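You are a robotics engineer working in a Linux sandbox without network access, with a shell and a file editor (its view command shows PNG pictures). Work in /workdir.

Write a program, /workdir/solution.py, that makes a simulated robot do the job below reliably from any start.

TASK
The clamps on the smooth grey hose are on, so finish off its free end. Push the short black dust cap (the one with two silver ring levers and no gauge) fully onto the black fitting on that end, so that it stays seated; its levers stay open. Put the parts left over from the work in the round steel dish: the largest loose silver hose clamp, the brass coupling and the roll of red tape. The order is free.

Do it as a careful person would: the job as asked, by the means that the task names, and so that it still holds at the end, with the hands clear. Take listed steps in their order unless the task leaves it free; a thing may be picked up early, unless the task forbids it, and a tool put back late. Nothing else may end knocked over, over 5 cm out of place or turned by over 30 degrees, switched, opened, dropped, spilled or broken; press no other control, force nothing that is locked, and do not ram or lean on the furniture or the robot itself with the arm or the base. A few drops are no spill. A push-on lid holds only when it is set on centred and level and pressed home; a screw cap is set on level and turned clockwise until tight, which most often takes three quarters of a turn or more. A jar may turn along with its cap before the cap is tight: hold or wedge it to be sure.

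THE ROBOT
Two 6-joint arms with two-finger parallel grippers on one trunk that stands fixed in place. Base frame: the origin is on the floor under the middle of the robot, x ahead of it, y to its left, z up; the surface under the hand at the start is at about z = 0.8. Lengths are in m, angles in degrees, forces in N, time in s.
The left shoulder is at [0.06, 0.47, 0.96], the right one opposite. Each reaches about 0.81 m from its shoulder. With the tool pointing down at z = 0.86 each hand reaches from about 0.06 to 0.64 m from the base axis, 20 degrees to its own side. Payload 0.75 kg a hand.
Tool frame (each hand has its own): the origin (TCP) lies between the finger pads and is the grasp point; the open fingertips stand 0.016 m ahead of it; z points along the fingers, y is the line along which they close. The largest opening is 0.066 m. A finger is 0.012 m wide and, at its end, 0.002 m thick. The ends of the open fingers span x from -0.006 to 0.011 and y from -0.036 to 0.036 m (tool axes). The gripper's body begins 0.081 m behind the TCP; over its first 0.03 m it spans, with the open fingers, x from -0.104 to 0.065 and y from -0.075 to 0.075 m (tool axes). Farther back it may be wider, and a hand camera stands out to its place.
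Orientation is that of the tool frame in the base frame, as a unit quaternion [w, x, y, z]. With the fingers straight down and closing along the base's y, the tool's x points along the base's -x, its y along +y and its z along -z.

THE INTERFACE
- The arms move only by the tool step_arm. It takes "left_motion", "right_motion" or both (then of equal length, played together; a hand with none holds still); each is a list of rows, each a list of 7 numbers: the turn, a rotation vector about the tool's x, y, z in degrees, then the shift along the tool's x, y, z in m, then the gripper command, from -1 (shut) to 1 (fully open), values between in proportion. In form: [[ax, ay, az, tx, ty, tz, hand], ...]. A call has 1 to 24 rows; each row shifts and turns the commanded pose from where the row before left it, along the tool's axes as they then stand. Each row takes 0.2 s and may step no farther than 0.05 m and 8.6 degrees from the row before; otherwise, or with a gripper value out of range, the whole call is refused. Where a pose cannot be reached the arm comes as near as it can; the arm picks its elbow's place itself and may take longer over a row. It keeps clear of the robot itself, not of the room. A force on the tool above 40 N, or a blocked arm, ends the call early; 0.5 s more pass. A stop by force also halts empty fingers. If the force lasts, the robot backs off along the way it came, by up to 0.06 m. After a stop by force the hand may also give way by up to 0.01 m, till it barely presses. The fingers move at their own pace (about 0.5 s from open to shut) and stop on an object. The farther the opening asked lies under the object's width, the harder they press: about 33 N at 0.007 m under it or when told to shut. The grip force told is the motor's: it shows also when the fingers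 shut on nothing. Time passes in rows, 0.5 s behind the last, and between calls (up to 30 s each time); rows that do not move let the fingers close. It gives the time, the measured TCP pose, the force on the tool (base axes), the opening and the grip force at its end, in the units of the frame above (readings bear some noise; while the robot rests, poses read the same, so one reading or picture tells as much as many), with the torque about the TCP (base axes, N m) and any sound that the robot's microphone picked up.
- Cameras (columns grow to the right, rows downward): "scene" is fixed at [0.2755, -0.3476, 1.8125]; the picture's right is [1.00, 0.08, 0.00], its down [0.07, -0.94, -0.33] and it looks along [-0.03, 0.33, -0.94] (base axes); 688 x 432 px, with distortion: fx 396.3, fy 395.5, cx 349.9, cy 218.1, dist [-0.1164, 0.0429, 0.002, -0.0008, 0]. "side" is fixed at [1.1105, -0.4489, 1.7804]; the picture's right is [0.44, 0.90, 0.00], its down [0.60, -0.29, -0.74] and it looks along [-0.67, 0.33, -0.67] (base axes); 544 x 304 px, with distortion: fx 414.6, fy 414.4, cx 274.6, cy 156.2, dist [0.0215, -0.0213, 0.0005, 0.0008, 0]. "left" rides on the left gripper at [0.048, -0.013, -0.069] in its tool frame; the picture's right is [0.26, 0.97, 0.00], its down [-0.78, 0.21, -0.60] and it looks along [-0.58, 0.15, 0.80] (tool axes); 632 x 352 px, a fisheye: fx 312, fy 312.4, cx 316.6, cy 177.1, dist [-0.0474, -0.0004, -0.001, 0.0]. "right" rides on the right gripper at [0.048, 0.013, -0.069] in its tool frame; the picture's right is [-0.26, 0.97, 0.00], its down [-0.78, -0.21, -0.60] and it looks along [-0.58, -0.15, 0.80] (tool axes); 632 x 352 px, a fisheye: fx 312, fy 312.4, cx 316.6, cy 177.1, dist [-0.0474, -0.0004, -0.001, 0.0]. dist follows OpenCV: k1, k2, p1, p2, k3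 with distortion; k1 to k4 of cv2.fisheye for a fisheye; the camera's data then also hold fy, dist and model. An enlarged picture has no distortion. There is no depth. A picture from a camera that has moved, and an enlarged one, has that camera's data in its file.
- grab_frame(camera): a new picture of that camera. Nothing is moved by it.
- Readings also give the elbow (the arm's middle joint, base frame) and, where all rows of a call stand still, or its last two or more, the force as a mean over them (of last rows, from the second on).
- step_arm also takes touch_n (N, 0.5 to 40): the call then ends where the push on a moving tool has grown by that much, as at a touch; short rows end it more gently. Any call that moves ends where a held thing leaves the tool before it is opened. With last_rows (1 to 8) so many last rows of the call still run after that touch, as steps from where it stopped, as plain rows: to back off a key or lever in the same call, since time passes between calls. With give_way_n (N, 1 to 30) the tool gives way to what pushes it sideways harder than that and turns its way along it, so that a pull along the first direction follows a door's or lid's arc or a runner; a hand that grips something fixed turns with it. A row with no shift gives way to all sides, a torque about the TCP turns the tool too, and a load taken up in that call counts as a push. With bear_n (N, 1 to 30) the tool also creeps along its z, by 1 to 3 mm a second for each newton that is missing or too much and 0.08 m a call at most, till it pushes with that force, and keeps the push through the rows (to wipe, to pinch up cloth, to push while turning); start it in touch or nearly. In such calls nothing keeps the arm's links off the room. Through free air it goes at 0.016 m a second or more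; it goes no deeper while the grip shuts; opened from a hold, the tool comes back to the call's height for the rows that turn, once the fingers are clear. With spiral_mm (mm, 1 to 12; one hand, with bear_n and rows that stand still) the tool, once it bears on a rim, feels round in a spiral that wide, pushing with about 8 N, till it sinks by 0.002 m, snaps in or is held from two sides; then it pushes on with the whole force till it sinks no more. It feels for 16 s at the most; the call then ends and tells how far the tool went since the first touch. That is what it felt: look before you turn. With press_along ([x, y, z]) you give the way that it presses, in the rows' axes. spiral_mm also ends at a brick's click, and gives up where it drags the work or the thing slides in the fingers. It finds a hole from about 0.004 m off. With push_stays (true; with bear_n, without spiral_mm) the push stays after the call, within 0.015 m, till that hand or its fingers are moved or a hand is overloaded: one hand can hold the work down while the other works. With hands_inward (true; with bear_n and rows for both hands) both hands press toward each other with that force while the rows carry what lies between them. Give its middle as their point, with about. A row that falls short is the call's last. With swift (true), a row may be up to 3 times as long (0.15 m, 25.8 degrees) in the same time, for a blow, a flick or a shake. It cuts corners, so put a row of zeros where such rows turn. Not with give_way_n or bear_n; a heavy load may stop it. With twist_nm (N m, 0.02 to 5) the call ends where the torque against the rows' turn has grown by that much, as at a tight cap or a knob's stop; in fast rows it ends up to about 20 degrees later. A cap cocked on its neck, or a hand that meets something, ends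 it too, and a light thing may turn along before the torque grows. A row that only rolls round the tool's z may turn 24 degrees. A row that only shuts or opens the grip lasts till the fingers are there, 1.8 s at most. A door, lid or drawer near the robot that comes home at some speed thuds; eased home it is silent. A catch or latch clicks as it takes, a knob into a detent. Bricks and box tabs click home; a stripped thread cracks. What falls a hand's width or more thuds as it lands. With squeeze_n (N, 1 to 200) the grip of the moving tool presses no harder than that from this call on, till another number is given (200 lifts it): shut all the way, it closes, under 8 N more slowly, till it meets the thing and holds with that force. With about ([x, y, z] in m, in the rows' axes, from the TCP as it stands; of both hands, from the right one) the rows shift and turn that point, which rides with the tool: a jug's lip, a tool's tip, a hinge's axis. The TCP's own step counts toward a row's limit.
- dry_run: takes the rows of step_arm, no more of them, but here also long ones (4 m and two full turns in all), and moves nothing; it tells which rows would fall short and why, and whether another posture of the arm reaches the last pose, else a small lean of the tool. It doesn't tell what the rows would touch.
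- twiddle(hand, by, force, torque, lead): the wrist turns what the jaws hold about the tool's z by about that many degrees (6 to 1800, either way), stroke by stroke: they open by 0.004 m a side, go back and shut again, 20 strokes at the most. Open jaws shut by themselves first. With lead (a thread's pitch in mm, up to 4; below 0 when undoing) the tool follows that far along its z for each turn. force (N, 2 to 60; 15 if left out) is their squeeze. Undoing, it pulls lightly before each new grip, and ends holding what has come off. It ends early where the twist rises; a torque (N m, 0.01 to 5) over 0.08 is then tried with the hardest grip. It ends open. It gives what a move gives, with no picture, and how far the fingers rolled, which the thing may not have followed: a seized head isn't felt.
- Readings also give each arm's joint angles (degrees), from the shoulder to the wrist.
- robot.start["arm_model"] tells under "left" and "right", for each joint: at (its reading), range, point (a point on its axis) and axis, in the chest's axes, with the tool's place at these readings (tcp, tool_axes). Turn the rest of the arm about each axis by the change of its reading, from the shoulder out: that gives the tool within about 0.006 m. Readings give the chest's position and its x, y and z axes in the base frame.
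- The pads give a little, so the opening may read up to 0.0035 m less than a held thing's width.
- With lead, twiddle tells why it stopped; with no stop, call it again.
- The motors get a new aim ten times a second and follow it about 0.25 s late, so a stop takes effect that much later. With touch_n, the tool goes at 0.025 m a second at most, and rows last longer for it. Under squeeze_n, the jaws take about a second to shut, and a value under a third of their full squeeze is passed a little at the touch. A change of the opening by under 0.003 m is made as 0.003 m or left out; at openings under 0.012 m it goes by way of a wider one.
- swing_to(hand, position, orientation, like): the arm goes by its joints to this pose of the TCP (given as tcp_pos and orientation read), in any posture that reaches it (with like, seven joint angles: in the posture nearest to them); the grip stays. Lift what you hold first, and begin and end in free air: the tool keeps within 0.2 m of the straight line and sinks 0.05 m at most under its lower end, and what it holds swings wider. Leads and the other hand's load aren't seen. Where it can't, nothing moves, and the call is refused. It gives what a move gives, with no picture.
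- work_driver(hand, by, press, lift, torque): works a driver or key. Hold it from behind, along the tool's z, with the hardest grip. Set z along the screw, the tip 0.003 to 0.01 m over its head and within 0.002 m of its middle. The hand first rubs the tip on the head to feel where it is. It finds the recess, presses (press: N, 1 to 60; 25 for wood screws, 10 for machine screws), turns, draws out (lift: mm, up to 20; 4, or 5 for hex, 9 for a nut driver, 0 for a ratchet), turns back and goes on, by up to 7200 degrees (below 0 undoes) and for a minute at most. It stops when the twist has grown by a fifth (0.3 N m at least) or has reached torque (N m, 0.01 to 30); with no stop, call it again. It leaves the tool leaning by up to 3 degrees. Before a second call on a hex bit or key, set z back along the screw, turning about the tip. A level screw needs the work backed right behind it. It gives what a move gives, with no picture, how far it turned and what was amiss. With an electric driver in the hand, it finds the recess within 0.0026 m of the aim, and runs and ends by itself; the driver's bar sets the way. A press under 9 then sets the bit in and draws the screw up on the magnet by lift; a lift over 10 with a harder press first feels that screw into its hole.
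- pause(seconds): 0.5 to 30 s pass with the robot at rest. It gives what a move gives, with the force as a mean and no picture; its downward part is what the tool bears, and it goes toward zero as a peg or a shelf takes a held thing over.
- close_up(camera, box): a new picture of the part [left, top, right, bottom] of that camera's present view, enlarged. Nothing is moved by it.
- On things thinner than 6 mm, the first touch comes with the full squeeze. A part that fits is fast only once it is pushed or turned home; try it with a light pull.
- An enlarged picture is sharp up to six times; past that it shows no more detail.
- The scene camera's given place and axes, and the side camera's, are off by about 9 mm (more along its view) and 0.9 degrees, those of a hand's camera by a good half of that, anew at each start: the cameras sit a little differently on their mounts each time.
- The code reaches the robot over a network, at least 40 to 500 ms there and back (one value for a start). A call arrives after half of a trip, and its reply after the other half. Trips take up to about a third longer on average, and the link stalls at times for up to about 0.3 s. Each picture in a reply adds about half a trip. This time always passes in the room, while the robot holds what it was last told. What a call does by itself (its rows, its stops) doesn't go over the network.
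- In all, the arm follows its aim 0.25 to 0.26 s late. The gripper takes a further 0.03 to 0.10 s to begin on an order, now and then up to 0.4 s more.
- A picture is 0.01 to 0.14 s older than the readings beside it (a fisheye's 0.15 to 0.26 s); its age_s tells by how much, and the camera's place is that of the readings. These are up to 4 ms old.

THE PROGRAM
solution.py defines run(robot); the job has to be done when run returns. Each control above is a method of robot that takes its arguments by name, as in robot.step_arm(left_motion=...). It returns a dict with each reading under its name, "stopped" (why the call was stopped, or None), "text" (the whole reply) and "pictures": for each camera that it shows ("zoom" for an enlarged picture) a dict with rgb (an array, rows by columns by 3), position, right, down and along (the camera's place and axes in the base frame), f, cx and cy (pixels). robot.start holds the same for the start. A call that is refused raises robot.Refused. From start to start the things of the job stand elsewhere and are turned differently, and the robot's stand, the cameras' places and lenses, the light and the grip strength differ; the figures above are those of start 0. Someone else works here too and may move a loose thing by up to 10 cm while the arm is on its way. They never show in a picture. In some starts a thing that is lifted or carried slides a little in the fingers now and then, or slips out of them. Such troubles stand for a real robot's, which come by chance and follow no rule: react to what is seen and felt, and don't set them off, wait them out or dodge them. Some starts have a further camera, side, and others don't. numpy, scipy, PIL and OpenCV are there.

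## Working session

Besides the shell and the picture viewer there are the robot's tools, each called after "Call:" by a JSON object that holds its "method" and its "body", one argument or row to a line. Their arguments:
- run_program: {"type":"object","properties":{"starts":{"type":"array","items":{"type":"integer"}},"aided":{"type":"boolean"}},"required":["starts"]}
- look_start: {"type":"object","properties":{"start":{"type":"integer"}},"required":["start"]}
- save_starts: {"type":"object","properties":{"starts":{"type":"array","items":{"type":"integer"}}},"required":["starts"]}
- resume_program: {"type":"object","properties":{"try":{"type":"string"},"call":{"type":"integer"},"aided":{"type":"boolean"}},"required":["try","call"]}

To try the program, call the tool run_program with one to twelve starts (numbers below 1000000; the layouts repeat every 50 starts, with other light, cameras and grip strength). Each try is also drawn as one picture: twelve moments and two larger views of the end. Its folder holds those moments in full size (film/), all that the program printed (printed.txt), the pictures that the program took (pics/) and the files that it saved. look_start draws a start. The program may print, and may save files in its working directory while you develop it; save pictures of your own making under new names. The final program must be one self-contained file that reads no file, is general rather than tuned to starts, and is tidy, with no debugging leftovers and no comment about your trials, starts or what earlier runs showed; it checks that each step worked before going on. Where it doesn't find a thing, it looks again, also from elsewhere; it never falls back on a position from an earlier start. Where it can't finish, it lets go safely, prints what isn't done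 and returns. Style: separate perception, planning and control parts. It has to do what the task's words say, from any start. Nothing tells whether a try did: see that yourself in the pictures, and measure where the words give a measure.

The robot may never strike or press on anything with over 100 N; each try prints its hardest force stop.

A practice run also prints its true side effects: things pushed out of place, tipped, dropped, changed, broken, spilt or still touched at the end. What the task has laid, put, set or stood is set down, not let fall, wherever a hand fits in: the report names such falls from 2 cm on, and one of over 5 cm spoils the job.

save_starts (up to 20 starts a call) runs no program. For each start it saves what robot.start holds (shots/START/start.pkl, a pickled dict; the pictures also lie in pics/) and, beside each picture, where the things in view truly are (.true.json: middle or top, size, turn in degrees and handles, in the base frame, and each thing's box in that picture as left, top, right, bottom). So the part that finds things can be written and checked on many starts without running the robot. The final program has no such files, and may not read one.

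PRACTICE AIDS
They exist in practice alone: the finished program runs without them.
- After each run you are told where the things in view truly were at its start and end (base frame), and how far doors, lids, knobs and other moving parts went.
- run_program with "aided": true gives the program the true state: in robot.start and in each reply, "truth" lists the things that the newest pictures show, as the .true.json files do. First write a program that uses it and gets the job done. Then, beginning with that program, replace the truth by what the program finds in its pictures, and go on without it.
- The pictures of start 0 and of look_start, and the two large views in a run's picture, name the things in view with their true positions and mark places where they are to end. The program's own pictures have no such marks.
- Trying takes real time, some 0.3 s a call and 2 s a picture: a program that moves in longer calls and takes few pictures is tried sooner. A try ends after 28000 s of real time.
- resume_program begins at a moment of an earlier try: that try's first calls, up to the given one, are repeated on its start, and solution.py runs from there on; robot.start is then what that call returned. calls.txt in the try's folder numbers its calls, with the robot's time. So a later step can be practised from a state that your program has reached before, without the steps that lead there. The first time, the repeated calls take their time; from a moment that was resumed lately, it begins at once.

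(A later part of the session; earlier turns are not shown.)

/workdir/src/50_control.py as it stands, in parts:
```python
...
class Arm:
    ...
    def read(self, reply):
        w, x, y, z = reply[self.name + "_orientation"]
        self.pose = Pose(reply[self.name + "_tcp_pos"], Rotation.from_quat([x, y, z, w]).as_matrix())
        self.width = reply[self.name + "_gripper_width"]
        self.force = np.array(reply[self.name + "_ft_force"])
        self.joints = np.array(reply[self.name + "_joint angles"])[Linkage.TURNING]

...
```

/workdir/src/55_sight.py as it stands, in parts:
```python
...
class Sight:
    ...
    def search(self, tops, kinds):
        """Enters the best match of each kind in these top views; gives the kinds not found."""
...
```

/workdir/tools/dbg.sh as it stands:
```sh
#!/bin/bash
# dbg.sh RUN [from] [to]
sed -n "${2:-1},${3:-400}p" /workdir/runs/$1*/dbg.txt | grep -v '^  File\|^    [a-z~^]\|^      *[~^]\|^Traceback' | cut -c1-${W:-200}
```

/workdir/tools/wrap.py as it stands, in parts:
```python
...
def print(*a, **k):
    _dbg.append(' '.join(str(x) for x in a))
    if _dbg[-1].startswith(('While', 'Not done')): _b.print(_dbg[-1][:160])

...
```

```bash
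cd /workdir; cat src/46_plan.py
```

```text
# ---------------------------------------------------------------------------
# Planning: holds, and places to set things down
# ---------------------------------------------------------------------------

REACH = 0.572  # from shoulder to wrist, with something to spare
RELAY_COST = 5
DISH_FLOOR = 0.0135
CAP_WIDTHS = mm(31, 41)
SLOTS = {COUPLING: mm(36, 6, 0), CLAMP: mm(-3, -35, 0), TAPE: mm(-20, 20, 0)}  # from the dish's middle


def wrist(hand):
    return hand((0, 0, -0.2))


def stretch(arm, hand):
    return float(np.linalg.norm(wrist(hand) - arm.shoulder))


def lean(hand):
    return angle_between(hand.R[:, 2], -UP)


def homeward(arm, point):
    """The bearing from a point to the arm's shoulder."""
    return bearing(arm.shoulder - point) % 360


def twist(arm, hand):
    """How far the camera's side is turned away from the shoulder."""
    return wrap(bearing(turn_onto(hand.R[:, 2], -UP) @ hand.R[:, 0]) - homeward(arm, wrist(hand)))


def effort(arm, hand):
    """How awkward a pose is for the arm; infinite beyond its reach."""
    far, turned = stretch(arm, hand), abs(twist(arm, hand))
    return np.inf if far > REACH or turned > 135 else turned / 60 + max(far - 0.55, 0) / 0.015


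def within_reach(arm, hand):
    """The pose, drawn toward the shoulder as far as the arm needs it."""
    return hand.shifted(heading(homeward(arm, wrist(hand))) * max(stretch(arm, hand) - REACH - 0.01, 0) * 1.05)


def backed(hand, distance):
    return hand @ Pose((0, 0, -distance))


def swing(arm, start, goal, share):
    """A pose between two others, turning the way round that the wrist can go."""
    sides = [homeward(arm, wrist(hand)) + twist(arm, hand) for hand in (start, goal)]
    upright = hand_pose(start.p + share * (goal.p - start.p), sides[0] + share * (sides[1] - sides[0]))
    return upright.turned(turn_onto(-UP, start.R[:, 2] + share * (goal.R[:, 2] - start.R[:, 2])))


def parked(arm):
    return hand_pose((0.29, 0.5 * arm.side, 1.03), 180)


def lookout(arm, point, back=0.05, height=0.14):
    """A pose from which the hand's camera sees a place on the bench."""
    side = homeward(arm, point)
    p = np.r_[point[:2], BENCH + height] + back * heading(side)
    poses = [hand_pose(p, side, pitch) for pitch in range(0, 25, 4)]
    return within_reach(arm, next((hand for hand in poses if stretch(arm, hand) < REACH), poses[-1]))


def hand_points(opening):
    """The hand's outermost points, in the tool frame."""
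    half = opening / 2 / MM
    fingers = [(x, half + 2 + 0.42 * (17 - z), z) for z in (17, 8, -2, -12, -22, -32, -42)
               for x in (-3.2 - 0.34 * (17 - z), 1.8, 6.8 + 0.2 * (17 - z))]
    body = [(64, 30, -56), (64, 0, -56), (28, 75, -81), (-28, 75, -81), (-111, 30, -96)]
    return np.array([(x, s * y, z) for x, y, z in fingers + body for s in (1, -1)]) * MM


def footprints(places):
    """The upright cylinders (x, y, radius, top) that cover things at their poses."""
    return np.concatenate([np.zeros((0, 4))] + [kind.cylinders(pose) for kind, pose in places.items()])


def clearance(points, cylinders):
    """How far a set of points keeps from upright cylinders; sets may be stacked."""
    if not len(cylinders):
        return np.ones(points.shape[:-2])
    beside = apart(points[..., None, :2], cylinders[:, :2]) - cylinders[:, 2]
    return np.maximum(beside, points[..., 2:] - cylinders[:, 3]).min((-1, -2))


def footprint_gap(own, cylinders):
    """How far a footprint keeps from upright cylinders; footprints may be stacked."""
    if not len(cylinders):
        return np.ones(own.shape[:-2])
    return (apart(own[..., None, :2], cylinders[:, :2]) - own[..., 2:3] - cylinders[:, 2]).min((-1, -2))


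@dataclass
class Hold:
    """A hand's pose in a thing's frame, the opening to come with, the widths it should read, and its drawback."""

    hand: Pose
    opening: float
    widths: tuple
    drawback: float = 0.0


def bench_holds(places, opening, widths, gap, most_pitch=32, rolls=(0,), drawback=0.0):
    """Holds at these (point, camera side), with the finger tips a gap above the bench; in mm."""
    tips = np.array([(x, y, 17) for x in (-3.2, 6.8) for y in (-opening / 2, opening / 2)]) * MM
    holds = []
    for (point, side), pitch, roll in product(places, range(-most_pitch, most_pitch + 1, 8), rolls):
        hand = hand_pose(mm(*point), side, pitch, roll)
        hand = hand @ Pose((-1.8 * MM, 0, (gap * MM - hand(tips)[:, 2].min()) / hand.R[2, 2]))
        holds.append(Hold(hand, opening * MM, mm(*widths), drawback))
    return holds


def cap_holds(leans):
    """Holds on the closed end, behind the levers, at these (camera side, pitch)."""
    return [Hold(Pose(R=turn((1, 0, 0), roll)) @ hand_pose(mm(-33, 0, 6 + abs(roll) / 8), side, pitch),
                 0.056, CAP_WIDTHS) for side, pitch in leans for roll in (0, 8, -8)]


HOLDS = {
    TAPE: bench_holds([(24 * heading(side + s * 90) + 12 * UP, side) for side in range(0, 360, 20) for s in (1, -1)],
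                      34, (9, 23), 4, most_pitch=24),
    COUPLING: bench_holds([((0, 0, 13.5), side) for side in (90, 270)], 66, (47, 55), 4.5)
    + bench_holds(product([(-18, 0, 13.5), (18, 0, 13.5)], (0, 180)), 47, (24, 34), 3.5,
                  rolls=(0, 10, -10), drawback=2),
    CLAMP: bench_holds([((0, 0, 6), side + offset) for side in (0, 180) for offset in range(-20, 41, 10)],
                       58, (32, 48), 1.5)
    + bench_holds([((4.3, 0, 6), side) for side in (90, 270)], 64, (43, 53), 1.5, drawback=1.5),
    CAP: cap_holds(product((0, 180), range(-24, 25, 8))),
}
HANDOVER_HOLDS = cap_holds([(0, 18), (0, 25)])


def hold_cost(arm, hold, pose, obstacles):
    """How poor a hold is, by the arm's effort, the hand's lean and the room round it; infinite where it won't do."""
    hand = pose @ hold.hand
    cost = hold.drawback + effort(arm, hand) + lean(hand) / 10
    room = clearance(hand(hand_points(hold.opening)), obstacles) if np.isfinite(cost) else 1.0
    return cost + max(0.012 - room, 0) / 0.0015 if room > -0.003 else np.inf


def plan_holds(arm, holds, pose, obstacles):
    """Those of the holds that this arm can take on a thing at this pose, the best first."""
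    costs = [hold_cost(arm, hold, pose, obstacles) for hold in holds]
    return [holds[i] for i in np.argsort(costs) if np.isfinite(costs[i])]


def plan_worker(taker, helper, kind, pose, wanted, obstacles):
    """The arm that goes for a thing first: the one that is to have it, unless the other gets at it far better."""
    own, helped = (min(hold_cost(arm, hold, pose, obstacles) for hold in holds)
                   for arm, holds in ((taker, wanted), (helper, HOLDS[kind])))
    return helper if helped + RELAY_COST < own else taker


def resting(kind, held, tilt):
    """The hand that sets a held thing on the level at the origin, with the thing tilted by this rotation."""
    pose = Pose(R=tilt) @ kind.rest
    dip = max(r * MM * np.hypot(*tilt[2, :2]) - tilt[2, :2] @ mm(x, y) for x, y, r, _ in kind.footprint)
    return (pose @ held.inv()).shifted(dip * UP)


def plan_drop(arm, load, dish, contents):
    """The hand pose that sets a leftover on the dish's floor near its slot, clear of the wall and the contents."""
    level = load.held.inv()
    tilt = turn(np.cross(level.R[:, 2], -UP), max(lean(level) - 10, 0))
    present = footprints(contents)
    reserved = footprints({**contents, TAPE: Pose(SLOTS[TAPE])} if TAPE not in (load.kind, *contents) else contents)
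    spots = np.array([(x, y, 0) for x, y in product(np.arange(-42, 43, 2), repeat=2) if np.hypot(x, y) < 43]) * MM
    best, least = None, np.inf
    for yaw in range(0, 360, 10):
        hand = Pose((0, 0, BENCH + DISH_FLOOR), turn(UP, yaw)) @ resting(load.kind, load.held, tilt)
        own = load.kind.cylinders(hand @ load.held) + np.c_[spots, spots[:, 2]][:, None]
        points = hand(hand_points(load.width + 0.012)) + spots[:, None]
        height = points[..., 2] - BENCH
        wall = np.maximum(0.059 + 0.34 * height - apart(points, np.zeros(3)), height - 0.044).min(1)
        rim = (0.063 - apart(own[..., :2], np.zeros(2)) - own[..., 2]).min(1)
        wants = ((wall, 12, 3.0), (rim, 7, 2.0), (clearance(points, present), 8, 1.5),
                 (footprint_gap(own, reserved), 10, 1.0), (footprint_gap(own, present), 6, 1.5))
        costs = sum(weight * np.maximum(wanted - room / MM, 0) ** 2 / wanted for room, wanted, weight in wants)
        costs += apart(spots + (hand @ load.held).p, SLOTS[load.kind]) / 0.004
        goal = hand.shifted(dish.p - BENCH * UP + spots[costs.argmin()])
        if costs.min() + effort(arm, goal) < least:
            best, least = goal, costs.min() + effort(arm, goal)
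    return best


def free_spots(bench, obstacles):
    """Places clear of the obstacles on the stretch of bench that these footprints span, and how good they are."""
    rims = np.concatenate([ball(np.array([x, y, 0]), radius) for x, y, radius, _ in bench])
    hull = cv2.convexHull(np.float32(rims[:, :2]))
    grid = product(*(np.arange(low, high, 0.012) for low, high in zip(rims.min(0), rims.max(0)[:2])))
    spots = np.array([(x, y, BENCH) for x, y in grid])
    inside = np.array([cv2.pointPolygonTest(hull, (x, y), True) for x, y, _ in spots])
    room = clearance(spots[:, None], obstacles)
    free = (inside > 0.015) & (room > 0.035)
    return spots[free], (np.minimum(room, 0.06) + 2 * np.minimum(inside, 0.035))[free]


def plan_relay(giver, taker, kind, pose, wanted, bench, obstacles):
    """The giver's hold on a thing, and the pose to set it down in so that the taker can get a wanted hold."""
    spots, merit = free_spots(bench, obstacles)
    merit -= np.maximum(np.maximum(apart(spots, giver.shoulder), apart(spots, taker.shoulder)), 0.55)
    holds = plan_holds(giver, HOLDS[kind], pose, obstacles)
    for spot in spots[np.argsort(-merit)[:80]]:
        places = [Pose(spot, turn(UP, homeward(giver, spot) - homeward(giver, pose.p) + bearing(pose.R[:, 0]) + yaw))
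                  @ kind.rest for yaw in (0, 30, -30, 60, -60, 90, -90)]
        places = [there for there in places if footprint_gap(kind.cylinders(there), obstacles) > 0.012]
        options = [(hold_cost(giver, hold, there, obstacles) + 4 * rank / len(holds), hold, there)
                   for there in places for rank, hold in enumerate(holds)]
        for cost, hold, there in sorted(options, key=lambda option: option[0])[:5]:
            beyond = there.shifted(-0.015 * heading(homeward(taker, spot)))
            if cost < 10 and plan_holds(taker, wanted, beyond, obstacles):
                return hold, there
    return None


# ---------------------------------------------------------------------------
# Planning: the cap and the hose
# ---------------------------------------------------------------------------

SEAT_DEPTH = 0.023
MEETING = frame((0.38, -0.10, 0.94), heading(-62) - 0.15 * UP)
HOSE_HOLD = Hold(hand_pose(mm(-44, 0, 10), 180, -10, -12), 0.055, mm(19, 29))


def end_on(cap):
    """The hold from behind on the cap's closed end, one finger above it and one below."""
    axis = cap.R[:, 0]
    return frame(cap(mm(-31, 0, 0)), np.cross(UP, axis), axis)


def facing(plug, gap, up=UP):
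    """The cap's pose with its mouth this far before the plug's tip."""
    return frame(plug((gap, 0, 0)), -plug.R[:, 0], up)


def laying_flat(arm, goal):
    """Poses by which the hand comes from pointing down to pointing outward, within the arm's own plane."""
    out = heading(bearing(goal.p - arm.shoulder))
    upright = hand_pose(arm.shoulder + 0.40 * out + 0.04 * UP, bearing(out) + 90)
    return upright, Pose(arm.shoulder + 0.53 * out + 0.02 * UP, turn(np.cross(out, UP), 82) @ upright.R)


def side_bend(arm, hand):
    """How far a hand that points outward is turned clockwise from its arm's plane."""
    return wrap(homeward(arm, wrist(hand)) - bearing(-hand.R[:, 2]))


def plan_draw(pusher, holder, hand, plug):
    """Hand poses that lift the hose's end and bend it round, as little as lets the pushing arm seat the cap.
    That arm's wrist is to stay bent, as it can't be steered where it is straight. Where the holding arm has far
    to reach, its hand leans toward the shoulder."""
    side = bearing(plug.R[:, 0]) + 180
    for length in np.arange(0.085, 0.156, 0.005):
        way = length * heading(92)
        far = stretch(holder, hand_pose(hand.p + way + 0.04 * UP, side - 24, 17))
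        roll = np.interp(far, (0.535, 0.575), (0, 11))
        stages = ((0.05, 0.035, 3, -12), (0.52, 0.04, 15, roll / 2 - 5), (1, 0.04, 28, roll), (1, 0.04, 17, roll))
        for yaw in range(18, 36):
            path = [hand_pose(hand.p + share * way + lift * UP, side - share * yaw, *leans)
                    for share, lift, *leans in stages]
            seated = end_on(facing(path[-1] @ hand_pose(HOSE_HOLD.hand.p, 180, -6).inv(), -SEAT_DEPTH))
            if side_bend(pusher, seated) > 15:
                break
        if stretch(pusher, seated) < REACH:
            break
    return path


def plan_lift(plug):
    """How much higher a drooping plug has to be for the pushing hand to keep clear of the bench."""
    return float(np.clip(BENCH + 0.145 - wrist(end_on(facing(plug, -SEAT_DEPTH)))[2], 0, 0.03))
```

```bash
cd /workdir; W=150 tools/dbg.sh 035_start118 | grep -v '^  fit' | sed -n '301,600p' | grep -v 'out of reach' | awk 'NR%1==0' | grep -v 'measure: mouth \[ *[0-9]' | tail -80
```

```text
(no output)
```

```bash
cd /workdir; cat tools/dbg.sh; ls runs/035_start118 | head; W=150 tools/dbg.sh 035_start118 | grep -v '^  fit' | wc -l; grep -c . runs/035_start118/dbg.txt; tail -n 150 runs/035_start118/dbg.txt | grep -v 'fit ' | cut -c1-170 | tail -70
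```

```text
#!/bin/bash
# dbg.sh RUN [from] [to]
sed -n "${2:-1},${3:-400}p" /workdir/runs/$1*/dbg.txt | grep -v '^  File\|^    [a-z~^]\|^      *[~^]\|^Traceback' | cut -c1-${W:-200}
calls.txt
dbg.txt
film
film.png
fit001.jpg
fit002.jpg
fit003.jpg
fit004.jpg
fit005.jpg
fit006.jpg
210
607
   MISHAP in measure the right hand lost sight of the dust cap
While dealing with the dust cap: the right hand lost sight of the dust cap.
[743] part_hands 
[745] lay_hose_back 
     [752] let_go: R p[ 0.491 -0.29   0.834] off[ 6. -1. 11.] w38.1 q[  29.   34.   86.  -16.   65. -115.] s0.483
[756] look_round [cap fitting] [cap]
     [760] search: {fitting: 0.9} dish(0.335 0.304 0.795 y0 p-6) fitting(0.462 -0.270 0.821 y144 p5)
[760] inspect R fitting
     [763] spot: {fitting: 0.86}(0.474 -0.250 0.821 y144 p5)
  fit260  score 0.50 moved [-5.4 26.7 -3.6] [-1.4  5.6  5.5] at [ 0.463 -0.275  0.817] yaw 149.4 pitch -0.5
  fit261  score 0.51 moved [8.9 1.5 5.9] [0.8 0.2 0.2] at [ 0.454 -0.272  0.823] yaw 149.7 pitch -0.7
  fit262  score 0.48 moved [ 1.7  1.  -3.8] [ 0.5 -0.2  0.3] at [ 0.452 -0.272  0.819] yaw 149.9 pitch -0.5
     [776] close_on: R p[ 0.49  -0.293  0.829] off[ 0. -6. -7.] w22.4 q[  29.   34.   86.  -17.   65. -115.] s0.480 lean 16 twist 123 err [ 0.6  0.  -0.1] fz5
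  fit263  score 0.46 moved [ 1.   2.1 -1.2] [-1.7  1.6 -1.2] at [ 0.49  -0.295  0.831] yaw -25.9 pitch 11.8
[777] draw_hose 
  fit264  score 0.47 moved [-0.3  0.1  0.1] [0.4 0.1 0.1] at [ 0.487 -0.29   0.86 ] yaw -31.3 pitch -2.9
  fit265  score 0.46 moved [-0.1 -0.7  0.2] [-0.5  0.2 -0. ] at [ 0.486 -0.251  0.868] yaw -48.4 pitch -15.0
  fit266  score 0.47 moved [-1.3  0.   0.1] [-3.4  8.9 -0.5] at [ 0.487 -0.209  0.866] yaw -64.1 pitch -19.2
  fit267  score 0.47 moved [0.3 0.  0.6] [-1.   0.2 -0.1] at [ 0.485 -0.21   0.866] yaw -64.0 pitch -17.6
  fit268  score 0.46 moved [-0.2 -0.1 -0.5] [ 0.9 -0.1  0.1] at [ 0.485 -0.208  0.877] yaw -64.4 pitch -16.7
     [788] draw_hose: R p[ 0.485 -0.208  0.876] off[ 7.  2. 23.] w22.1 q[ 25.  34.  77.  18.  71. -97.] s0.510(0.465 -0.168 0.880 y116 p16) held[-44.1   0.5   9.1]
[788] insert 
  fit269  score 0.48 moved [-0.3  0.2 -0.4] [-0.2  0.   0. ] at [0.387 0.054 0.967] yaw 38.1 pitch -0.2
  fit270  score 0.40 moved [  1.7  -7.6 -12. ] [-5.4  4.3 -0.3] at [ 0.443 -0.131  0.881] yaw -64.5 pitch -20.2
     [792] measure: mouth [ 41.2   5.2 -10.8] axis [ 1.1 -4.2] L p[ 0.481 -0.095  0.893] off[ 2. -1. -4.] w38.8 q[ 49.  48.  70. -82. -16. -26.] s0.529
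  fit271  score 0.42 moved [2.  2.4 4.5] [ 4.7 -1.   0.2] at [ 0.458 -0.145  0.89 ] yaw -63.0 pitch -15.4
     [794] measure: mouth [25.6 -4.2  1.7] axis [-0.9  0.5] L p[ 0.492 -0.107  0.894] off[ 1. -2. -3.] w38.8 q[ 49.  51.  66. -68. -16. -44.] s0.538
  fit272  score 0.43 moved [-0.  -0.9 -2.1] [-0.1  0.3  0.1] at [ 0.456 -0.149  0.885] yaw -63.7 pitch -16.2
     [796] measure: mouth [21.3  0.3 -1.6] axis [-0.1 -0.2] L p[ 0.49  -0.111  0.892] off[ 1. -2. -3.] w38.8 q[ 49.  52.  64. -74. -16. -34.] s0.542
  fit273  score 0.43 moved [ 0.  -0.3 -1.2] [ 0.   0.4 -0.3] at [ 0.458 -0.157  0.883] yaw -64.2 pitch -16.4
  fit274  score 0.48 moved [0.  0.1 0.3] [-0.  -0.4  0.2] at [ 0.485 -0.208  0.877] yaw -64.5 pitch -16.8
     [799] measure: mouth [13.4  2.3 -1.4] axis [ 0.1 -0. ] L p[ 0.492 -0.119  0.891] off[ 2. -0. -3.] w38.8 q[ 50.  54.  61. -78. -16. -29.] s0.549
  fit275  score 0.42 moved [ 0.1 -0.2 -0.9] [-0.2  0.3  0.2] at [ 0.459 -0.16   0.883] yaw -64.2 pitch -16.6
     [801] measure: mouth [10.   2.2 -0.7] axis [ 0.2 -0.2] L p[ 0.494 -0.122  0.891] off[ 3.  0. -3.] w38.8 q[ 50.  55.  59. -80. -16. -26.] s0.553
  fit276  score 0.41 moved [ 0.  -0.1 -1.5] [ 0.   0.1 -0.1] at [ 0.461 -0.163  0.881] yaw -64.5 pitch -16.8
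     [803] measure: mouth [ 6.   2.1 -1.2] axis [ 0.6 -0.4] L p[ 0.496 -0.126  0.89 ] off[ 5.  1. -3.] w38.8 q[ 50.  56.  57. -84. -16. -23.] s0.557
  fit277  score 0.42 moved [ 0.2 -0.2 -1. ] [-2.8  0.7 -1.1] at [ 0.464 -0.165  0.88 ] yaw -65.8 pitch -17.5
     [805] measure: mouth [ 2.8  0.6 -1.2] axis [ 1.8 -1. ] L p[ 0.499 -0.128  0.891] off[ 5.  1. -3.] w38.8 q[ 50.  57.  56. -87. -16. -19.] s0.561
  fit278  score 0.43 moved [-0.   0.2 -0.4] [-0.2  0.1  0. ] at [ 0.464 -0.166  0.88 ] yaw -65.8 pitch -17.6
     [807] measure: mouth [ 1.7  0.2 -1.4] axis [ 1.8 -1.1] L p[ 0.5   -0.129  0.89 ] off[ 5.  1. -2.] w38.8 q[ 50.  57.  55. -88. -16. -18.] s0.562
  fit279  score 0.43 moved [-0.1 -0.1 -0.8] [0.1 0.3 0.1] at [ 0.465 -0.167  0.881] yaw -65.8 pitch -17.9
     [809] measure: mouth [1.1 0.1 0.1] axis [ 1.9 -1.4] L p[ 0.5   -0.13   0.892] off[ 5.  2. -3.] w38.8 q[ 50.  57.  54. -90. -16. -16.] s0.564
  fit280  score 0.43 moved [ 0.2  0.2 -0.2] [ 0.1 -0.1 -0.1] at [ 0.466 -0.168  0.88 ] yaw -65.8 pitch -17.9
     [811] measure: mouth [-0.3 -0.5 -0.9] axis [ 1.9 -1.4] L p[ 0.501 -0.131  0.891] off[ 4.  1. -3.] w38.8 q[ 50.  58.  54. -91. -16. -16.] s0.565
  fit281  score 0.41 moved [ 0.2 -0.2 -1.2] [ 0.3  0.4 -0.3] at [ 0.468 -0.171  0.879] yaw -66.2 pitch -18.1
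  fit282  score 0.46 moved [ 0.1  0.1 -0.1] [-0.1 -0.3  0.4] at [ 0.486 -0.209  0.877] yaw -64.5 pitch -16.6
     [814] measure: mouth [-3.7 -0.7 -0.5] axis [ 2.  -1.4] L p[ 0.503 -0.134  0.892] off[ 4. -0. -4.] w38.8 q[ 50.  59.  52. -94. -16. -12.] s0.569
  fit283  score 0.38 moved [-1.5  0.9 -3.4] [ 0.5  1.2 -0.3] at [ 0.47  -0.176  0.876] yaw -66.6 pitch -19.1
     [816] measure: mouth [-9.9 -0.2 -1.8] axis [ 2.2 -2.4] L p[ 0.506 -0.142  0.891] off[ 4.  1. -6.] w38.8 q[  50.   61.   47. -101.  -16.   -5.] s0.576
  fit284  score 0.36 moved [-0.2  0.7 -1.9] [-0.1  1.   0.1] at [ 0.472 -0.181  0.875] yaw -66.5 pitch -20.0
  fit285  score 0.50 moved [-0.   0.3  0.1] [-0.1  0.  -0. ] at [ 0.486 -0.209  0.877] yaw -64.3 pitch -16.3
     [819] measure: mouth [-14.8  -0.2  -2. ] axis [ 2.3 -3.4] L p[ 0.508 -0.147  0.891] off[ 5.  1. -8.] w38.8 q[  50.   62.   44. -106.  -16.    0.] s0.581
  fit286  score 0.36 moved [-0.2  1.6 -3.5] [-0.2  0.7  0.4] at [ 0.476 -0.186  0.874] yaw -66.1 pitch -20.4
     [821] measure: mouth [-16.3  -0.8  -2.4] axis [ 1.9 -4.3] L p[ 0.51  -0.155  0.893] off[  4.   3. -12.] w38.8 q[  50.   65.   39. -114.  -17.    8.] s0.588
     [822] bear: g0 f=8/8 L[11. -4. -3.] R[  5.  -7. -10.] R p[ 0.488 -0.213  0.876] off[-3. 14. 17.] w22.1 q[ 25.  34.  76.  16.  71. -97.] s0.511
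     [823] bear: g[0.1 0.1 0. ] f=14/14 L[6. 2. 2.] R[ 11. -12. -11.] R p[ 0.487 -0.212  0.876] off[-9. 24. 19.] w22.1 q[ 25.  34.  76.  16.  71. -97.] s0.511
     [824] bear: g[0.6 0.3 0. ] f=19/19 L[7. 2. 3.] R[  3. -19. -15.] R p[ 0.486 -0.212  0.876] off[-13.  33.  22.] w22.1 q[ 25.  34.  76.  16.  71. -96.] s0.510
[824] rock 
   [825] step_arm  ['heard: snap']
     [826] bear: g0 f=0/0 L[ 14. -13.  -8.] R[-13.  -7. -11.] R p[ 0.48  -0.203  0.878] off[ 5. -0. 13.] w22.1 q[ 26.  34.  76.  16.  72. -97.] s0.511
     [827] let_go: L p[ 0.502 -0.156  0.894] off[5. 2. 8.] w65.7 q[  51.   63.   41. -116.  -17.   11.] s0.585
[827] part_hands 
  fit287  score 0.34 moved [-2.   3.2 -0.8] [ 4.5 -2.9  3.2] at [ 0.485 -0.214  0.88 ] yaw -62.7 pitch -19.2
[830] lay_hose_back 
     [839] let_go: R p[ 0.492 -0.293  0.836] off[ 3. -4. -0.] w38.1 q[  29.   33.   86.  -17.   65. -115.] s0.480
  fit288  score 0.64 moved [ 2.1 -2.6 -1.1] [-0.5 -0.4 -0. ] at [0.337 0.301 0.794] yaw 0.1 pitch -5.4
  fit289  score 0.76 moved [-0.9 -3.5 -0.6] [ 0.  -0.5 -3.8] at [0.369 0.3   0.804] yaw -118.7 pitch -1.9
  fit290  score 0.57 moved [-1.3  3.4 -0.2] [ 0.1  0.1 -0.5] at [0.317 0.268 0.815] yaw 18.9 pitch -4.6
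  fit291  score 0.64 moved [-0.8  3.3 -0.5] [-0.   0.2 -1.5] at [0.323 0.324 0.812] yaw 28.0 pitch -3.8
     [851] look_in_dish: coupling(0.032 -0.001 0.804 y-119 p-2) clamp(-0.020 -0.033 0.815 y19 p-5) tape(-0.014 0.024 0.812 y28 p-4)
```

```bash
cd /workdir; cat src/50_control.py src/90_main.py; cat src/45_linkage.py
```

```text
# ---------------------------------------------------------------------------
# Control: the arms and cameras
# ---------------------------------------------------------------------------

FULL_OPENING = 0.066


class Mishap(Exception):
    """A step did not work out."""


class Stopped(Mishap):
    """The robot ended a move early."""


@dataclass
class Load:
    """What a hand holds: its pose in the tool frame, its width, and the hand poses that it was brought by."""

    kind: Kind
    held: Pose
    width: float
    trail: list


class Arm:
    """What is known of one arm: its readings, the pose that it was last told, its load and where its camera sits."""

    def __init__(self, name, start):
        self.name = name
        self.side = 1 if name == "left" else -1
        chest = Pose(start["chest position"], np.transpose(start["chest axes"]))
        self.linkage = Linkage(start["arm_model"][name], chest)
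        self.shoulder = chest((0.06, 0.47 * self.side, 0))
        self.opening, self.load = FULL_OPENING, None
        self.read(start)
        self.aim = self.pose
        self.mount = self.pose.inv() @ View(start["pictures"][name]).pose
        self.mount_error = Pose()

    def read(self, reply):
        w, x, y, z = reply[self.name + "_orientation"]
        self.pose = Pose(reply[self.name + "_tcp_pos"], Rotation.from_quat([x, y, z, w]).as_matrix())
        self.width = reply[self.name + "_gripper_width"]
        self.force = np.array(reply[self.name + "_ft_force"])
        self.joints = np.array(reply[self.name + "_joint angles"])[Linkage.TURNING]

    def strain(self):
        return self.linkage.strain(self.joints, self.pose, self.aim)

    def has(self, kind):
        return self.load is not None and self.load.kind is kind

    def carried(self):
        return self.pose @ self.load.held

    def fingers(self):
        return [(part, self.pose) for part in fingers_model(self.width)]

    def row(self, a, b):
        step = (a.inv() @ b).vector()
        return [*np.degrees(step[3:]).tolist(), *step[:3].tolist(), 2 * self.opening / FULL_OPENING - 1]


def shares(start, goal, pace):
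    """Even shares of a way, in steps of at most the pace and of what a row may turn."""
    distance, angle = start.gap_to(goal)
    count = max(1, int(np.ceil(max(distance / pace, angle / 8.0))))
    return np.arange(1, count + 1) / count


def eased(start, goal):
    """A few small steps to the goal, and a rest there."""
    count = max(3, len(shares(start, goal, 0.015)))
    return [start.toward(goal, (i + 1) / count) for i in range(count)] + [goal] * 2


class Rig:
    """The robot's arms, cameras and microphone, in the base frame."""

    def __init__(self, robot):
        self.robot = robot
        self.left, self.right = Arm("left", robot.start), Arm("right", robot.start)
        self.arms = {"left": self.left, "right": self.right}
        self.sounds = []

    def other(self, arm):
        return self.left if arm is self.right else self.right

    def ask(self, control, **arguments):
        try:
            reply = getattr(self.robot, control)(**arguments)
        except self.robot.Refused as refusal:
            raise Mishap(f"{control} was refused: {refusal}") from refusal
        self.sounds += re.findall("[a-z]+", str(reply.get("heard", "")))
        if "left_tcp_pos" in reply:
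            for arm in self.arms.values():
                arm.read(reply)
        return reply

    def play(self, paths):
        """Plays a list of poses for each of the arms given; tells why the robot stopped, if it did."""
        count = max(len(path) for path in paths.values())
        for first in range(0, count, 24):
            legs = {arm: [arm.aim] + (path + path[-1:] * count)[first:min(first + 24, count)]
                    for arm, path in paths.items()}
            reply = self.ask("step_arm", **{arm.name + "_motion": [arm.row(a, b) for a, b in zip(leg, leg[1:])]
                                            for arm, leg in legs.items()})
            short = {name: int(row) for name, row in re.findall(r"(\w+) hand out of reach\D*(\d+)", reply["text"])}
            for arm, leg in legs.items():
                arm.aim = leg[min([len(leg) - 1, *short.values()])]
            for arm in self.arms.values():
                if reply["stopped"] or arm.name in short:
                    arm.aim = arm.pose
            self.check_loads()
            if reply["stopped"] or short:
                return reply["stopped"]
        return None

    def check_loads(self):
        for arm in self.arms.values():
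            if arm.load and arm.width < 0.5 * arm.load.width:
                name, arm.load = arm.load.kind.name, None
                raise Mishap(f"the {name} slipped out of the {arm.name} hand")

    def follow(self, paths):
        """Plays paths that nothing should stop."""
        stopped = self.play(paths)
        if stopped:
            raise Stopped(stopped)

    def move(self, arm, *goals, pace=0.035):
        starts = (arm.aim, *goals)
        self.follow({arm: [a.toward(b, share) for a, b in zip(starts, goals) for share in shares(a, b, pace)]})

    def travel(self, goals):
        """Takes arms through free air to their goals, minding which way the wrists turn."""
        paths = {}
        for arm, goal in goals.items():
            marks = [swing(arm, arm.aim, goal, share) for share in (0, 0.5, 1)]
            count = 2 * max(len(shares(a, b, 0.035)) for a, b in zip(marks, marks[1:])) + 1
            paths[arm] = [swing(arm, arm.aim, goal, (i + 1) / count) for i in range(count)]
        self.follow(paths)
        for arm, goal in goals.items():
            if arm.pose.gap_to(arm.aim)[0] > 0.03:
                arm.aim = arm.pose
                self.move(arm, goal)

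    def lead(self, arm, goal, within=0.002, tries=5):
        """Leads the soft arm on, by what it still lacks, until it reads the goal."""
        before = 0.0
        for attempt in range(tries):
            distance, angle = arm.pose.gap_to(goal)
            resting_on_something = attempt and arm.aim.p[2] < arm.pose.p[2] - 0.012
            if (distance < within and angle < 1.5) or resting_on_something:
                return
            closing_in = distance < min(0.005, 0.8 * before)
            step, before = arm.pose.toward(goal, 0.7 if closing_in else 1.0), distance
            aim = Pose(arm.aim.p + step.p - arm.pose.p, step.R @ arm.pose.R.T @ arm.aim.R)
            ahead, turned = goal.gap_to(aim)
            self.move(arm, goal.toward(aim, min(1.0, 0.035 / (ahead + 1e-9), 8 / (turned + 1e-9))), pace=0.012)

    def unwind(self, arm):
        """Swings a wrist that has gone over into its other posture back, to the same pose."""
        base, shoulder, elbow, roll, bend, spin = arm.joints.tolist()
        if abs(roll) > 120:
            x, y, z, w = Rotation.from_matrix(arm.aim.R).as_quat().tolist()
            self.ask("swing_to", hand=arm.name, position=arm.aim.p.tolist(), orientation=[w, x, y, z],
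                     like=[base, shoulder, 0.0, elbow, wrap(roll + 180), -bend, wrap(spin + 180)])

    def set_opening(self, arm, opening):
        if opening != arm.opening:
            arm.opening = float(opening)
            self.follow({arm: [arm.aim] * 3})

    def shut(self, arm, widths):
        """Shuts the fingers; tells whether they hold one of these widths, and opens them again where not."""
        before, arm.opening = arm.opening, 0.0
        holding = not self.play({arm: [arm.aim] * 3}) and widths[0] < arm.width < widths[1]
        if not holding:
            self.set_opening(arm, before)
        return holding

    def corrected(self, view, camera):
        """Corrects a view's pose for how a hand's camera really sits."""
        if camera in self.arms:
            arm = self.arms[camera]
            view.pose = arm.pose @ arm.mount_error.inv() @ arm.pose.inv() @ view.pose
        return view

    def lens(self, camera):
        """The camera's whole view as it stands now, without a new picture."""
        view = View(self.robot.start["pictures"][camera])
        if camera in self.arms:
            view.pose = self.arms[camera].pose @ self.arms[camera].mount
        return self.corrected(view, camera)

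    def fixed_cameras(self):
        return [camera for camera in ("scene", "side") if camera in self.robot.start["pictures"]]

    def picture(self, camera):
        return self.corrected(View(self.ask("grab_frame", camera=camera)["pictures"][camera]), camera)

    def close_up(self, camera, points):
        """An enlargement of the square round these points, moved to lie within the camera's picture."""
        lens = self.lens(camera)
        size = np.array([lens.width, lens.height])
        pixels = np.clip(lens.project(points), 0, size)
        low, high = pixels.min(0), pixels.max(0)
        half = int(np.clip((high - low).max() / 2, 30, size.min() // 2))
        u, v = np.clip(np.round((low + high) / 2), half, size - half).astype(int).tolist()
        reply = self.ask("close_up", camera=camera, box=[u - half, v - half, u + half, v + half])
        return self.corrected(View(reply["pictures"]["zoom"]), camera)


# ---------------------------------------------------------------------------
# The job
# ---------------------------------------------------------------------------

class Job:
    """Runs the steps, tries again after a mishap and reports what is left undone."""

    PASSES, ATTEMPTS = 2, 3

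    def __init__(self, robot):
        self.rig = Rig(robot)
        self.sight = Sight(self.rig)
        self.handler = Handler(self.rig, self.sight)
        self.capper = Capper(self.rig, self.sight, self.handler)

    def undone(self):
        leftovers = [kind for kind in LEFTOVERS if kind not in self.handler.contents]
        return leftovers if self.capper.done() else leftovers + [CAP]

    def persist(self, step, *arguments):
        """Runs a step of tidying up, once more where it is stopped."""
        for _ in range(2):
            with suppress(Mishap):
                return step(*arguments)

    def empty_hands(self, keep_cap):
        left, right = self.rig.left, self.rig.right
        self.persist(self.capper.withdraw)
        for arm in (right, left):
            if arm is left and arm.has(CAP):
                if not keep_cap:
                    self.persist(self.capper.put_cap_down)
            elif arm.load:
                self.persist(self.handler.put_back, arm)

    def attempt(self, kind, look):
        """One try at a leftover or the cap; tells whether it worked."""
        try:
            if look:
                needed = [kind, FITTING] if kind is CAP else [kind]
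                unknown = [fixture for fixture in (DISH, FITTING) if fixture not in self.sight.places]
                self.handler.look_round(needed + unknown, self.undone())
            if kind is CAP:
                self.capper.fit_cap()
            else:
                self.handler.stow(kind)
            return True
        except Mishap as mishap:
            print(f"While dealing with the {kind.name}: {mishap}.")
            self.empty_hands(keep_cap=True)
            return False

    def do(self):
        for arm in self.rig.arms.values():
            self.persist(self.sight.calibrate, arm)
        look = True
        for _ in range(self.PASSES):
            for kind in self.undone():
                for _ in range(self.ATTEMPTS):
                    look = not self.attempt(kind, look or kind not in self.sight.places and not self.rig.left.load)
                    if not look:
                        break
            self.empty_hands(keep_cap=False)
            self.persist(self.handler.park, self.rig.right)
            self.persist(self.handler.look_in_dish, list(self.handler.contents))
            look = True
            if not self.undone():
                break
        self.persist(self.handler.park, self.rig.left, self.rig.right)
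        for kind in self.undone():
            print(f"Not done: the {kind.name} is not", "seated on the fitting." if kind is CAP else "seen in the dish.")


def run(robot):
    Job(robot).do()


# ---------------------------------------------------------------------------
# Planning: how an arm's joints carry its hand
# ---------------------------------------------------------------------------

class Linkage:
    """The six turning joints of an arm; angles in degrees."""

    TURNING = [0, 1, 3, 4, 5, 6]
    STIFFNESS = np.array([2.6, 2.5, 3.0, 1.8, 1.8, 0.26])  # N m a degree

    def __init__(self, model, chest):
        self.rest = np.array(model["at"])[self.TURNING]
        self.points = chest(model["point"])[self.TURNING]
        self.axes = unit(np.array(model["axis"])[self.TURNING]) @ chest.R.T
        self.tool = chest @ Pose(model["tcp"], Rotation.from_matrix(np.transpose(model["tool_axes"])).as_matrix())

    def forward(self, joints):
        """The tool's pose and its Jacobian."""
        link, axes, points = Pose(), [], []
        for point, axis, angle in zip(self.points, self.axes, joints - self.rest):
            axes.append(link.R @ axis)
            points.append(link(point))
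            link = link @ Pose().turned(turn(axis, angle), point)
        tool = link @ self.tool
        return tool, np.column_stack([np.cross(axes, tool.p - points), axes]).T

    def inverse(self, goal, joints):
        for _ in range(20):
            tool, jacobian = self.forward(joints)
            error = np.r_[goal.p - tool.p, Rotation.from_matrix(goal.R @ tool.R.T).as_rotvec()]
            joints = joints + np.degrees(np.linalg.solve(jacobian.T @ jacobian + 1e-6 * np.eye(6), jacobian.T @ error))
        return joints

    def strain(self, joints, pose, aim):
        """How far each joint's aim lies beyond its reading."""
        return self.inverse(self.forward(joints)[0] @ pose.inv() @ aim, joints) - joints

    def strained(self, joints, pose, strain):
        """The aim that strains the joints so."""
        return pose @ self.forward(joints)[0].inv() @ self.forward(joints + strain)[0]

    def strain_for(self, joints, force, lever):
        """The strain that bears a force at a point which lies by the lever from the TCP."""
        return self.forward(joints)[1].T @ np.r_[force, np.cross(lever, force)] / self.STIFFNESS
```

```bash
cd /workdir; cat tools/build.sh; ls tools; cat > exp/st.py <<'EOF'
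import glob,re,sys,numpy as np
for d in sorted(glob.glob('runs/0[23]*_start*')):
    if int(d[5:8])<28: continue
    try: L=open(d+'/dbg.txt').read().split('\n')
    except: continue
    last=None; draw=None; n_ins=0; out=[]
    first=True; letgo=None
    for l in L:
        if 'draw_hose:' in l: draw=l
        if re.search(r'\] insert',l): n_ins+=1; first=True
        if 'measure:' in l: last=l
        if 'bear:' in l and first and last:
            first=False
            m=re.search(r'mouth \[(.*?)\] axis \[(.*?)\] L p\[(.*?)\].*q\[(.*?)\] s([\d.]+)',last)
            m2=re.search(r'R p\[(.*?)\].*s([\d.]+)\((.*?)\)',draw)
            q=[float(x) for x in m[4].split()]
            out.append(f"ins{n_ins} mouth {m[1]:>18} ax {m[2]:>10} Lp {m[3]} q4 {q[3]:.0f} q5 {q[4]:.0f} sL {m[5]} sR {m2[2]} plug {m2[3]}")
    print(d[5:], n_ins, out[0] if out else '')
EOF
python3 exp/st.py
```

```text
#!/bin/bash
# [REPLAY="'013',113"] build.sh main.py [clean]
cd /workdir
cat src/[0-8]*.py $1 > solution.py
[ -z "$2" ] && { cat tools/wrap.py; echo "_REPLAY = (${REPLAY})"; } >> solution.py
python3 -m py_compile solution.py && wc -l solution.py
bears.py
build.sh
bundle.py
calls.py
dbg.sh
dev.py
dumpfits.py
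expbuild.sh
fault.py
fits.py
fitsel.py
joints.py
kin.py
mont.py
presses.py
sub.py
sum.py
trace.py
tstat.py
wrap.py
028_start25 4 ins1 mouth  -18.7  -1.7   2.7 ax   0.5 -5.5 Lp  0.484 -0.153  0.882 q4 -72 q5 -12 sL 0.568 sR 0.542 plug 0.488 -0.157 0.875 y120 p21
029_start24 1 ins1 mouth  -21.3  -0.    0.1 ax  -0.6  1.6 Lp  0.462 -0.166  0.874 q4 -84 q5 -10 sL 0.568 sR 0.502 plug 0.466 -0.171 0.875 y111 p23
029_start34 1 ins1 mouth  -16.9   0.3   1.3 ax  -0.3 -4.9 Lp  0.499 -0.138  0.876 q4 -66 q5 -16 sL 0.564 sR 0.542 plug 0.498 -0.156 0.872 y115 p22
029_start8 5 ins1 mouth  -21.1  -0.2  -0.3 ax  -1.1  0.4 Lp  0.525 -0.126  0.883 q4 -101 q5 -24 sL 0.581 sR 0.564 plug 0.516 -0.140 0.871 y112 p23
029_start9 1 ins1 mouth  -17.3   1.   -0.3 ax   1.  -0.9 Lp  0.439 -0.185  0.87  q4 -139 q5 -14 sL 0.580 sR 0.499 plug 0.457 -0.181 0.878 y116 p27
030_start12 1 ins1 mouth  -17.6   0.5  -1.8 ax   0.3 -0.3 Lp  0.517 -0.129  0.881 q4 -101 q5 -10 sL 0.570 sR 0.556 plug 0.506 -0.145 0.877 y115 p26
030_start25 1 ins1 mouth  -18.3  -1.7   2.  ax  -0.3 -2.4 Lp  0.484 -0.149  0.881 q4 -47 q5 -13 sL 0.560 sR 0.543 plug 0.487 -0.153 0.872 y119 p19
030_start29 1 ins1 mouth  -21.7   0.3  -0.5 ax   0.6 -0.1 Lp  0.46  -0.111  0.873 q4 -57 q5 -7 sL 0.527 sR 0.528 plug 0.456 -0.119 0.876 y119 p28
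030_start33 1 ins1 mouth  -21.7   0.   -0.  ax    0.8 2.4 Lp  0.484 -0.151  0.864 q4 -59 q5 -14 sL 0.565 sR 0.542 plug 0.492 -0.151 0.872 y116 p20
030_start4 1 ins1 mouth  -18.2  -1.2  -0.9 ax  -2.3 -2.4 Lp  0.458 -0.165  0.888 q4 -168 q5 -10 sL 0.572 sR 0.513 plug 0.460 -0.165 0.879 y120 p26
030_start8 1 ins1 mouth  -17.7  -0.6   1.5 ax   0.6 -3.3 Lp  0.524 -0.117  0.885 q4 -88 q5 -16 sL 0.567 sR 0.566 plug 0.515 -0.133 0.874 y111 p23
031_start50 1 ins1 mouth  -21.    0.4   0.5 ax    0.2 1.8 Lp  0.445 -0.173  0.877 q4 -82 q5 -20 sL 0.569 sR 0.492 plug 0.462 -0.170 0.872 y108 p21
031_start52 1 ins1 mouth  -16.8   0.   -1.1 ax    0.5 0.8 Lp  0.456 -0.158  0.876 q4 -63 q5 -18 sL 0.558 sR 0.495 plug 0.463 -0.163 0.876 y110 p22
031_start55 1 ins1 mouth  -18.7  -0.   -1.  ax  -0.4 -1.5 Lp  0.48  -0.149  0.876 q4 -75 q5 -18 sL 0.565 sR 0.496 plug 0.463 -0.164 0.871 y110 p19
031_start61 1 ins1 mouth  -21.3   0.2  -0.6 ax   1.3 -0.9 Lp  0.522 -0.123  0.872 q4 -89 q5 -19 sL 0.572 sR 0.563 plug 0.517 -0.134 0.878 y111 p24
031_start63 1 ins1 mouth  -18.    0.4   0.1 ax    2.6 0.1 Lp  0.445 -0.171  0.873 q4 -94 q5 -19 sL 0.570 sR 0.498 plug 0.468 -0.167 0.874 y110 p22
031_start64 1 ins1 mouth  -19.7   0.9  -0.7 ax  -0.1  1.3 Lp  0.451 -0.176  0.874 q4 -74 q5 -14 sL 0.570 sR 0.487 plug 0.452 -0.177 0.870 y113 p17
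031_start66 1 ins1 mouth  -17.7  -0.1   1.1 ax  -1.1 -0.3 Lp  0.438 -0.165  0.88  q4 -96 q5 -16 sL 0.561 sR 0.501 plug 0.468 -0.163 0.875 y109 p24
031_start67 2 ins2 mouth  -21.4  -0.5   0.  ax  -0.3  0.7 Lp  0.509 -0.134  0.876 q4 -84 q5 -19 sL 0.572 sR 0.549 plug 0.502 -0.136 0.867 y113 p16
031_start81 5 ins1 mouth  -20.9  -0.1  -0.2 ax    1.  1.2 Lp  0.478 -0.153  0.852 q4 -56 q5 -25 sL 0.568 sR 0.527 plug 0.486 -0.151 0.864 y113 p12
032_start70 1 ins1 mouth  -20.4   0.2  -1.5 ax    1.6 2.1 Lp  0.505 -0.138  0.873 q4 -108 q5 -26 sL 0.585 sR 0.561 plug 0.518 -0.136 0.870 y107 p21
032_start73 1 ins1 mouth  -21.   -0.5  -1.1 ax   0.9 -0.3 Lp  0.518 -0.107  0.884 q4 -110 q5 -16 sL 0.562 sR 0.575 plug 0.517 -0.114 0.878 y114 p27
032_start75 1 ins1 mouth  -17.7   0.2   0.2 ax  -1.6  0.4 Lp  0.515 -0.131  0.88  q4 -92 q5 -24 sL 0.578 sR 0.561 plug 0.517 -0.134 0.873 y111 p22
032_start81 1 ins1 mouth  -20.3  -0.6  -0.3 ax  -1.2  2.8 Lp  0.518 -0.142  0.867 q4 -108 q5 -27 sL 0.593 sR 0.558 plug 0.518 -0.143 0.874 y109 p20
032_start83 1 ins1 mouth  -23.5  -2.3   1.1 ax    1.  1.3 Lp  0.517 -0.133  0.868 q4 -108 q5 -24 sL 0.585 sR 0.559 plug 0.518 -0.136 0.874 y108 p24
032_start84 1 ins1 mouth  -18.4  -0.4   0.4 ax  -0.5  0.1 Lp  0.513 -0.122  0.877 q4 -82 q5 -20 sL 0.566 sR 0.557 plug 0.514 -0.140 0.873 y111 p25
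033_start13 1 ins1 mouth  -17.9   0.8  -0.2 ax    1.5 0.1 Lp  0.452 -0.18   0.873 q4 -125 q5 -16 sL 0.583 sR 0.501 plug 0.467 -0.168 0.879 y113 p26
033_start15 2 ins2 mouth  -19.   -1.   -1.4 ax  -1.7  4.7 Lp  0.469 -0.11   0.882 q4 -58 q5 -15 sL 0.528 sR 0.533 plug 0.468 -0.110 0.871 y114 p20
033_start16 1 ins1 mouth  -18.2   0.1   0.6 ax  -0.3  0.9 Lp  0.438 -0.162  0.885 q4 -86 q5 -14 sL 0.556 sR 0.506 plug 0.469 -0.164 0.876 y110 p23
033_start3 0 
034_start118 7 
034_start119 1 ins1 mouth  -21.5   0.5   2.  ax    0.6 0.7 Lp  0.456 -0.163  0.87  q4 -67 q5 -15 sL 0.562 sR 0.495 plug 0.465 -0.169 0.873 y107 p23
034_start121 1 ins1 mouth  -21.1  -0.2  -0.1 ax  -0.6 -0.9 Lp  0.457 -0.163  0.872 q4 -97 q5 -19 sL 0.571 sR 0.510 plug 0.469 -0.158 0.876 y112 p19
034_start122 1 ins1 mouth  -21.   -0.5  -0.4 ax    1.5 0.1 Lp  0.478 -0.099  0.898 q4 -71 q5 -25 sL 0.530 sR 0.535 plug 0.468 -0.110 0.892 y113 p19
034_start126 1 ins1 mouth  -20.5   0.4   0.1 ax   0.  -0.5 Lp  0.467 -0.159  0.877 q4 -102 q5 -11 sL 0.568 sR 0.503 plug 0.468 -0.166 0.876 y111 p26
034_start127 1 ins1 mouth  -20.4   0.2   0.9 ax   0.3 -3.2 Lp  0.468 -0.163  0.886 q4 -131 q5 -22 sL 0.583 sR 0.503 plug 0.469 -0.166 0.876 y110 p26
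034_start130 1 ins1 mouth  -20.1   0.2   0.7 ax   0.5 -2.  Lp  0.462 -0.161  0.881 q4 -110 q5 -17 sL 0.572 sR 0.503 plug 0.470 -0.165 0.877 y109 p24
034_start132 1 ins1 mouth  -18.1  -0.8   0.1 ax  -1.5 -1.3 Lp  0.529 -0.106  0.892 q4 -124 q5 -18 sL 0.571 sR 0.584 plug 0.522 -0.111 0.873 y114 p21
034_start135 1 ins1 mouth  -20.4  -0.9  -0.4 ax  -0.4  0.8 Lp  0.519 -0.125  0.875 q4 -97 q5 -17 sL 0.573 sR 0.561 plug 0.514 -0.136 0.875 y113 p24
034_start137 1 ins1 mouth  -18.2  -0.    0.5 ax   0.4 -1.4 Lp  0.522 -0.129  0.883 q4 -110 q5 -18 sL 0.579 sR 0.565 plug 0.516 -0.137 0.873 y114 p21
034_start138 1 ins1 mouth  -22.5   0.2   0.5 ax   0.5 -0.3 Lp  0.462 -0.112  0.871 q4 -64 q5 -16 sL 0.528 sR 0.530 plug 0.466 -0.111 0.872 y113 p22
034_start139 1 ins1 mouth  -21.7   0.4  -0.4 ax    0.6 0.  Lp  0.463 -0.159  0.866 q4 -66 q5 -10 sL 0.562 sR 0.499 plug 0.465 -0.165 0.873 y111 p25
035_start118 14 ins1 mouth  -16.7  -0.1  -1.9 ax   1.6 -7.5 Lp  0.513 -0.143  0.908 q4 -125 q5 -20 sL 0.586 sR 0.513 plug 0.468 -0.155 0.887 y112 p15
035_start120 1 ins1 mouth  -17.7  -0.3   1.2 ax  -0.  -1.3 Lp  0.508 -0.134  0.879 q4 -111 q5 -29 sL 0.587 sR 0.535 plug 0.521 -0.133 0.876 y109 p22
035_start121 1 ins1 mouth  -22.4  -0.5  -1.3 ax  -0.2 -0.1 Lp  0.455 -0.163  0.878 q4 -92 q5 -20 sL 0.569 sR 0.511 plug 0.471 -0.157 0.882 y111 p18
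035_start132 1 ins1 mouth  -21.3  -0.6  -0.8 ax  -0.4 -0.  Lp  0.534 -0.106  0.89  q4 -123 q5 -20 sL 0.574 sR 0.542 plug 0.523 -0.108 0.873 y114 p22
```

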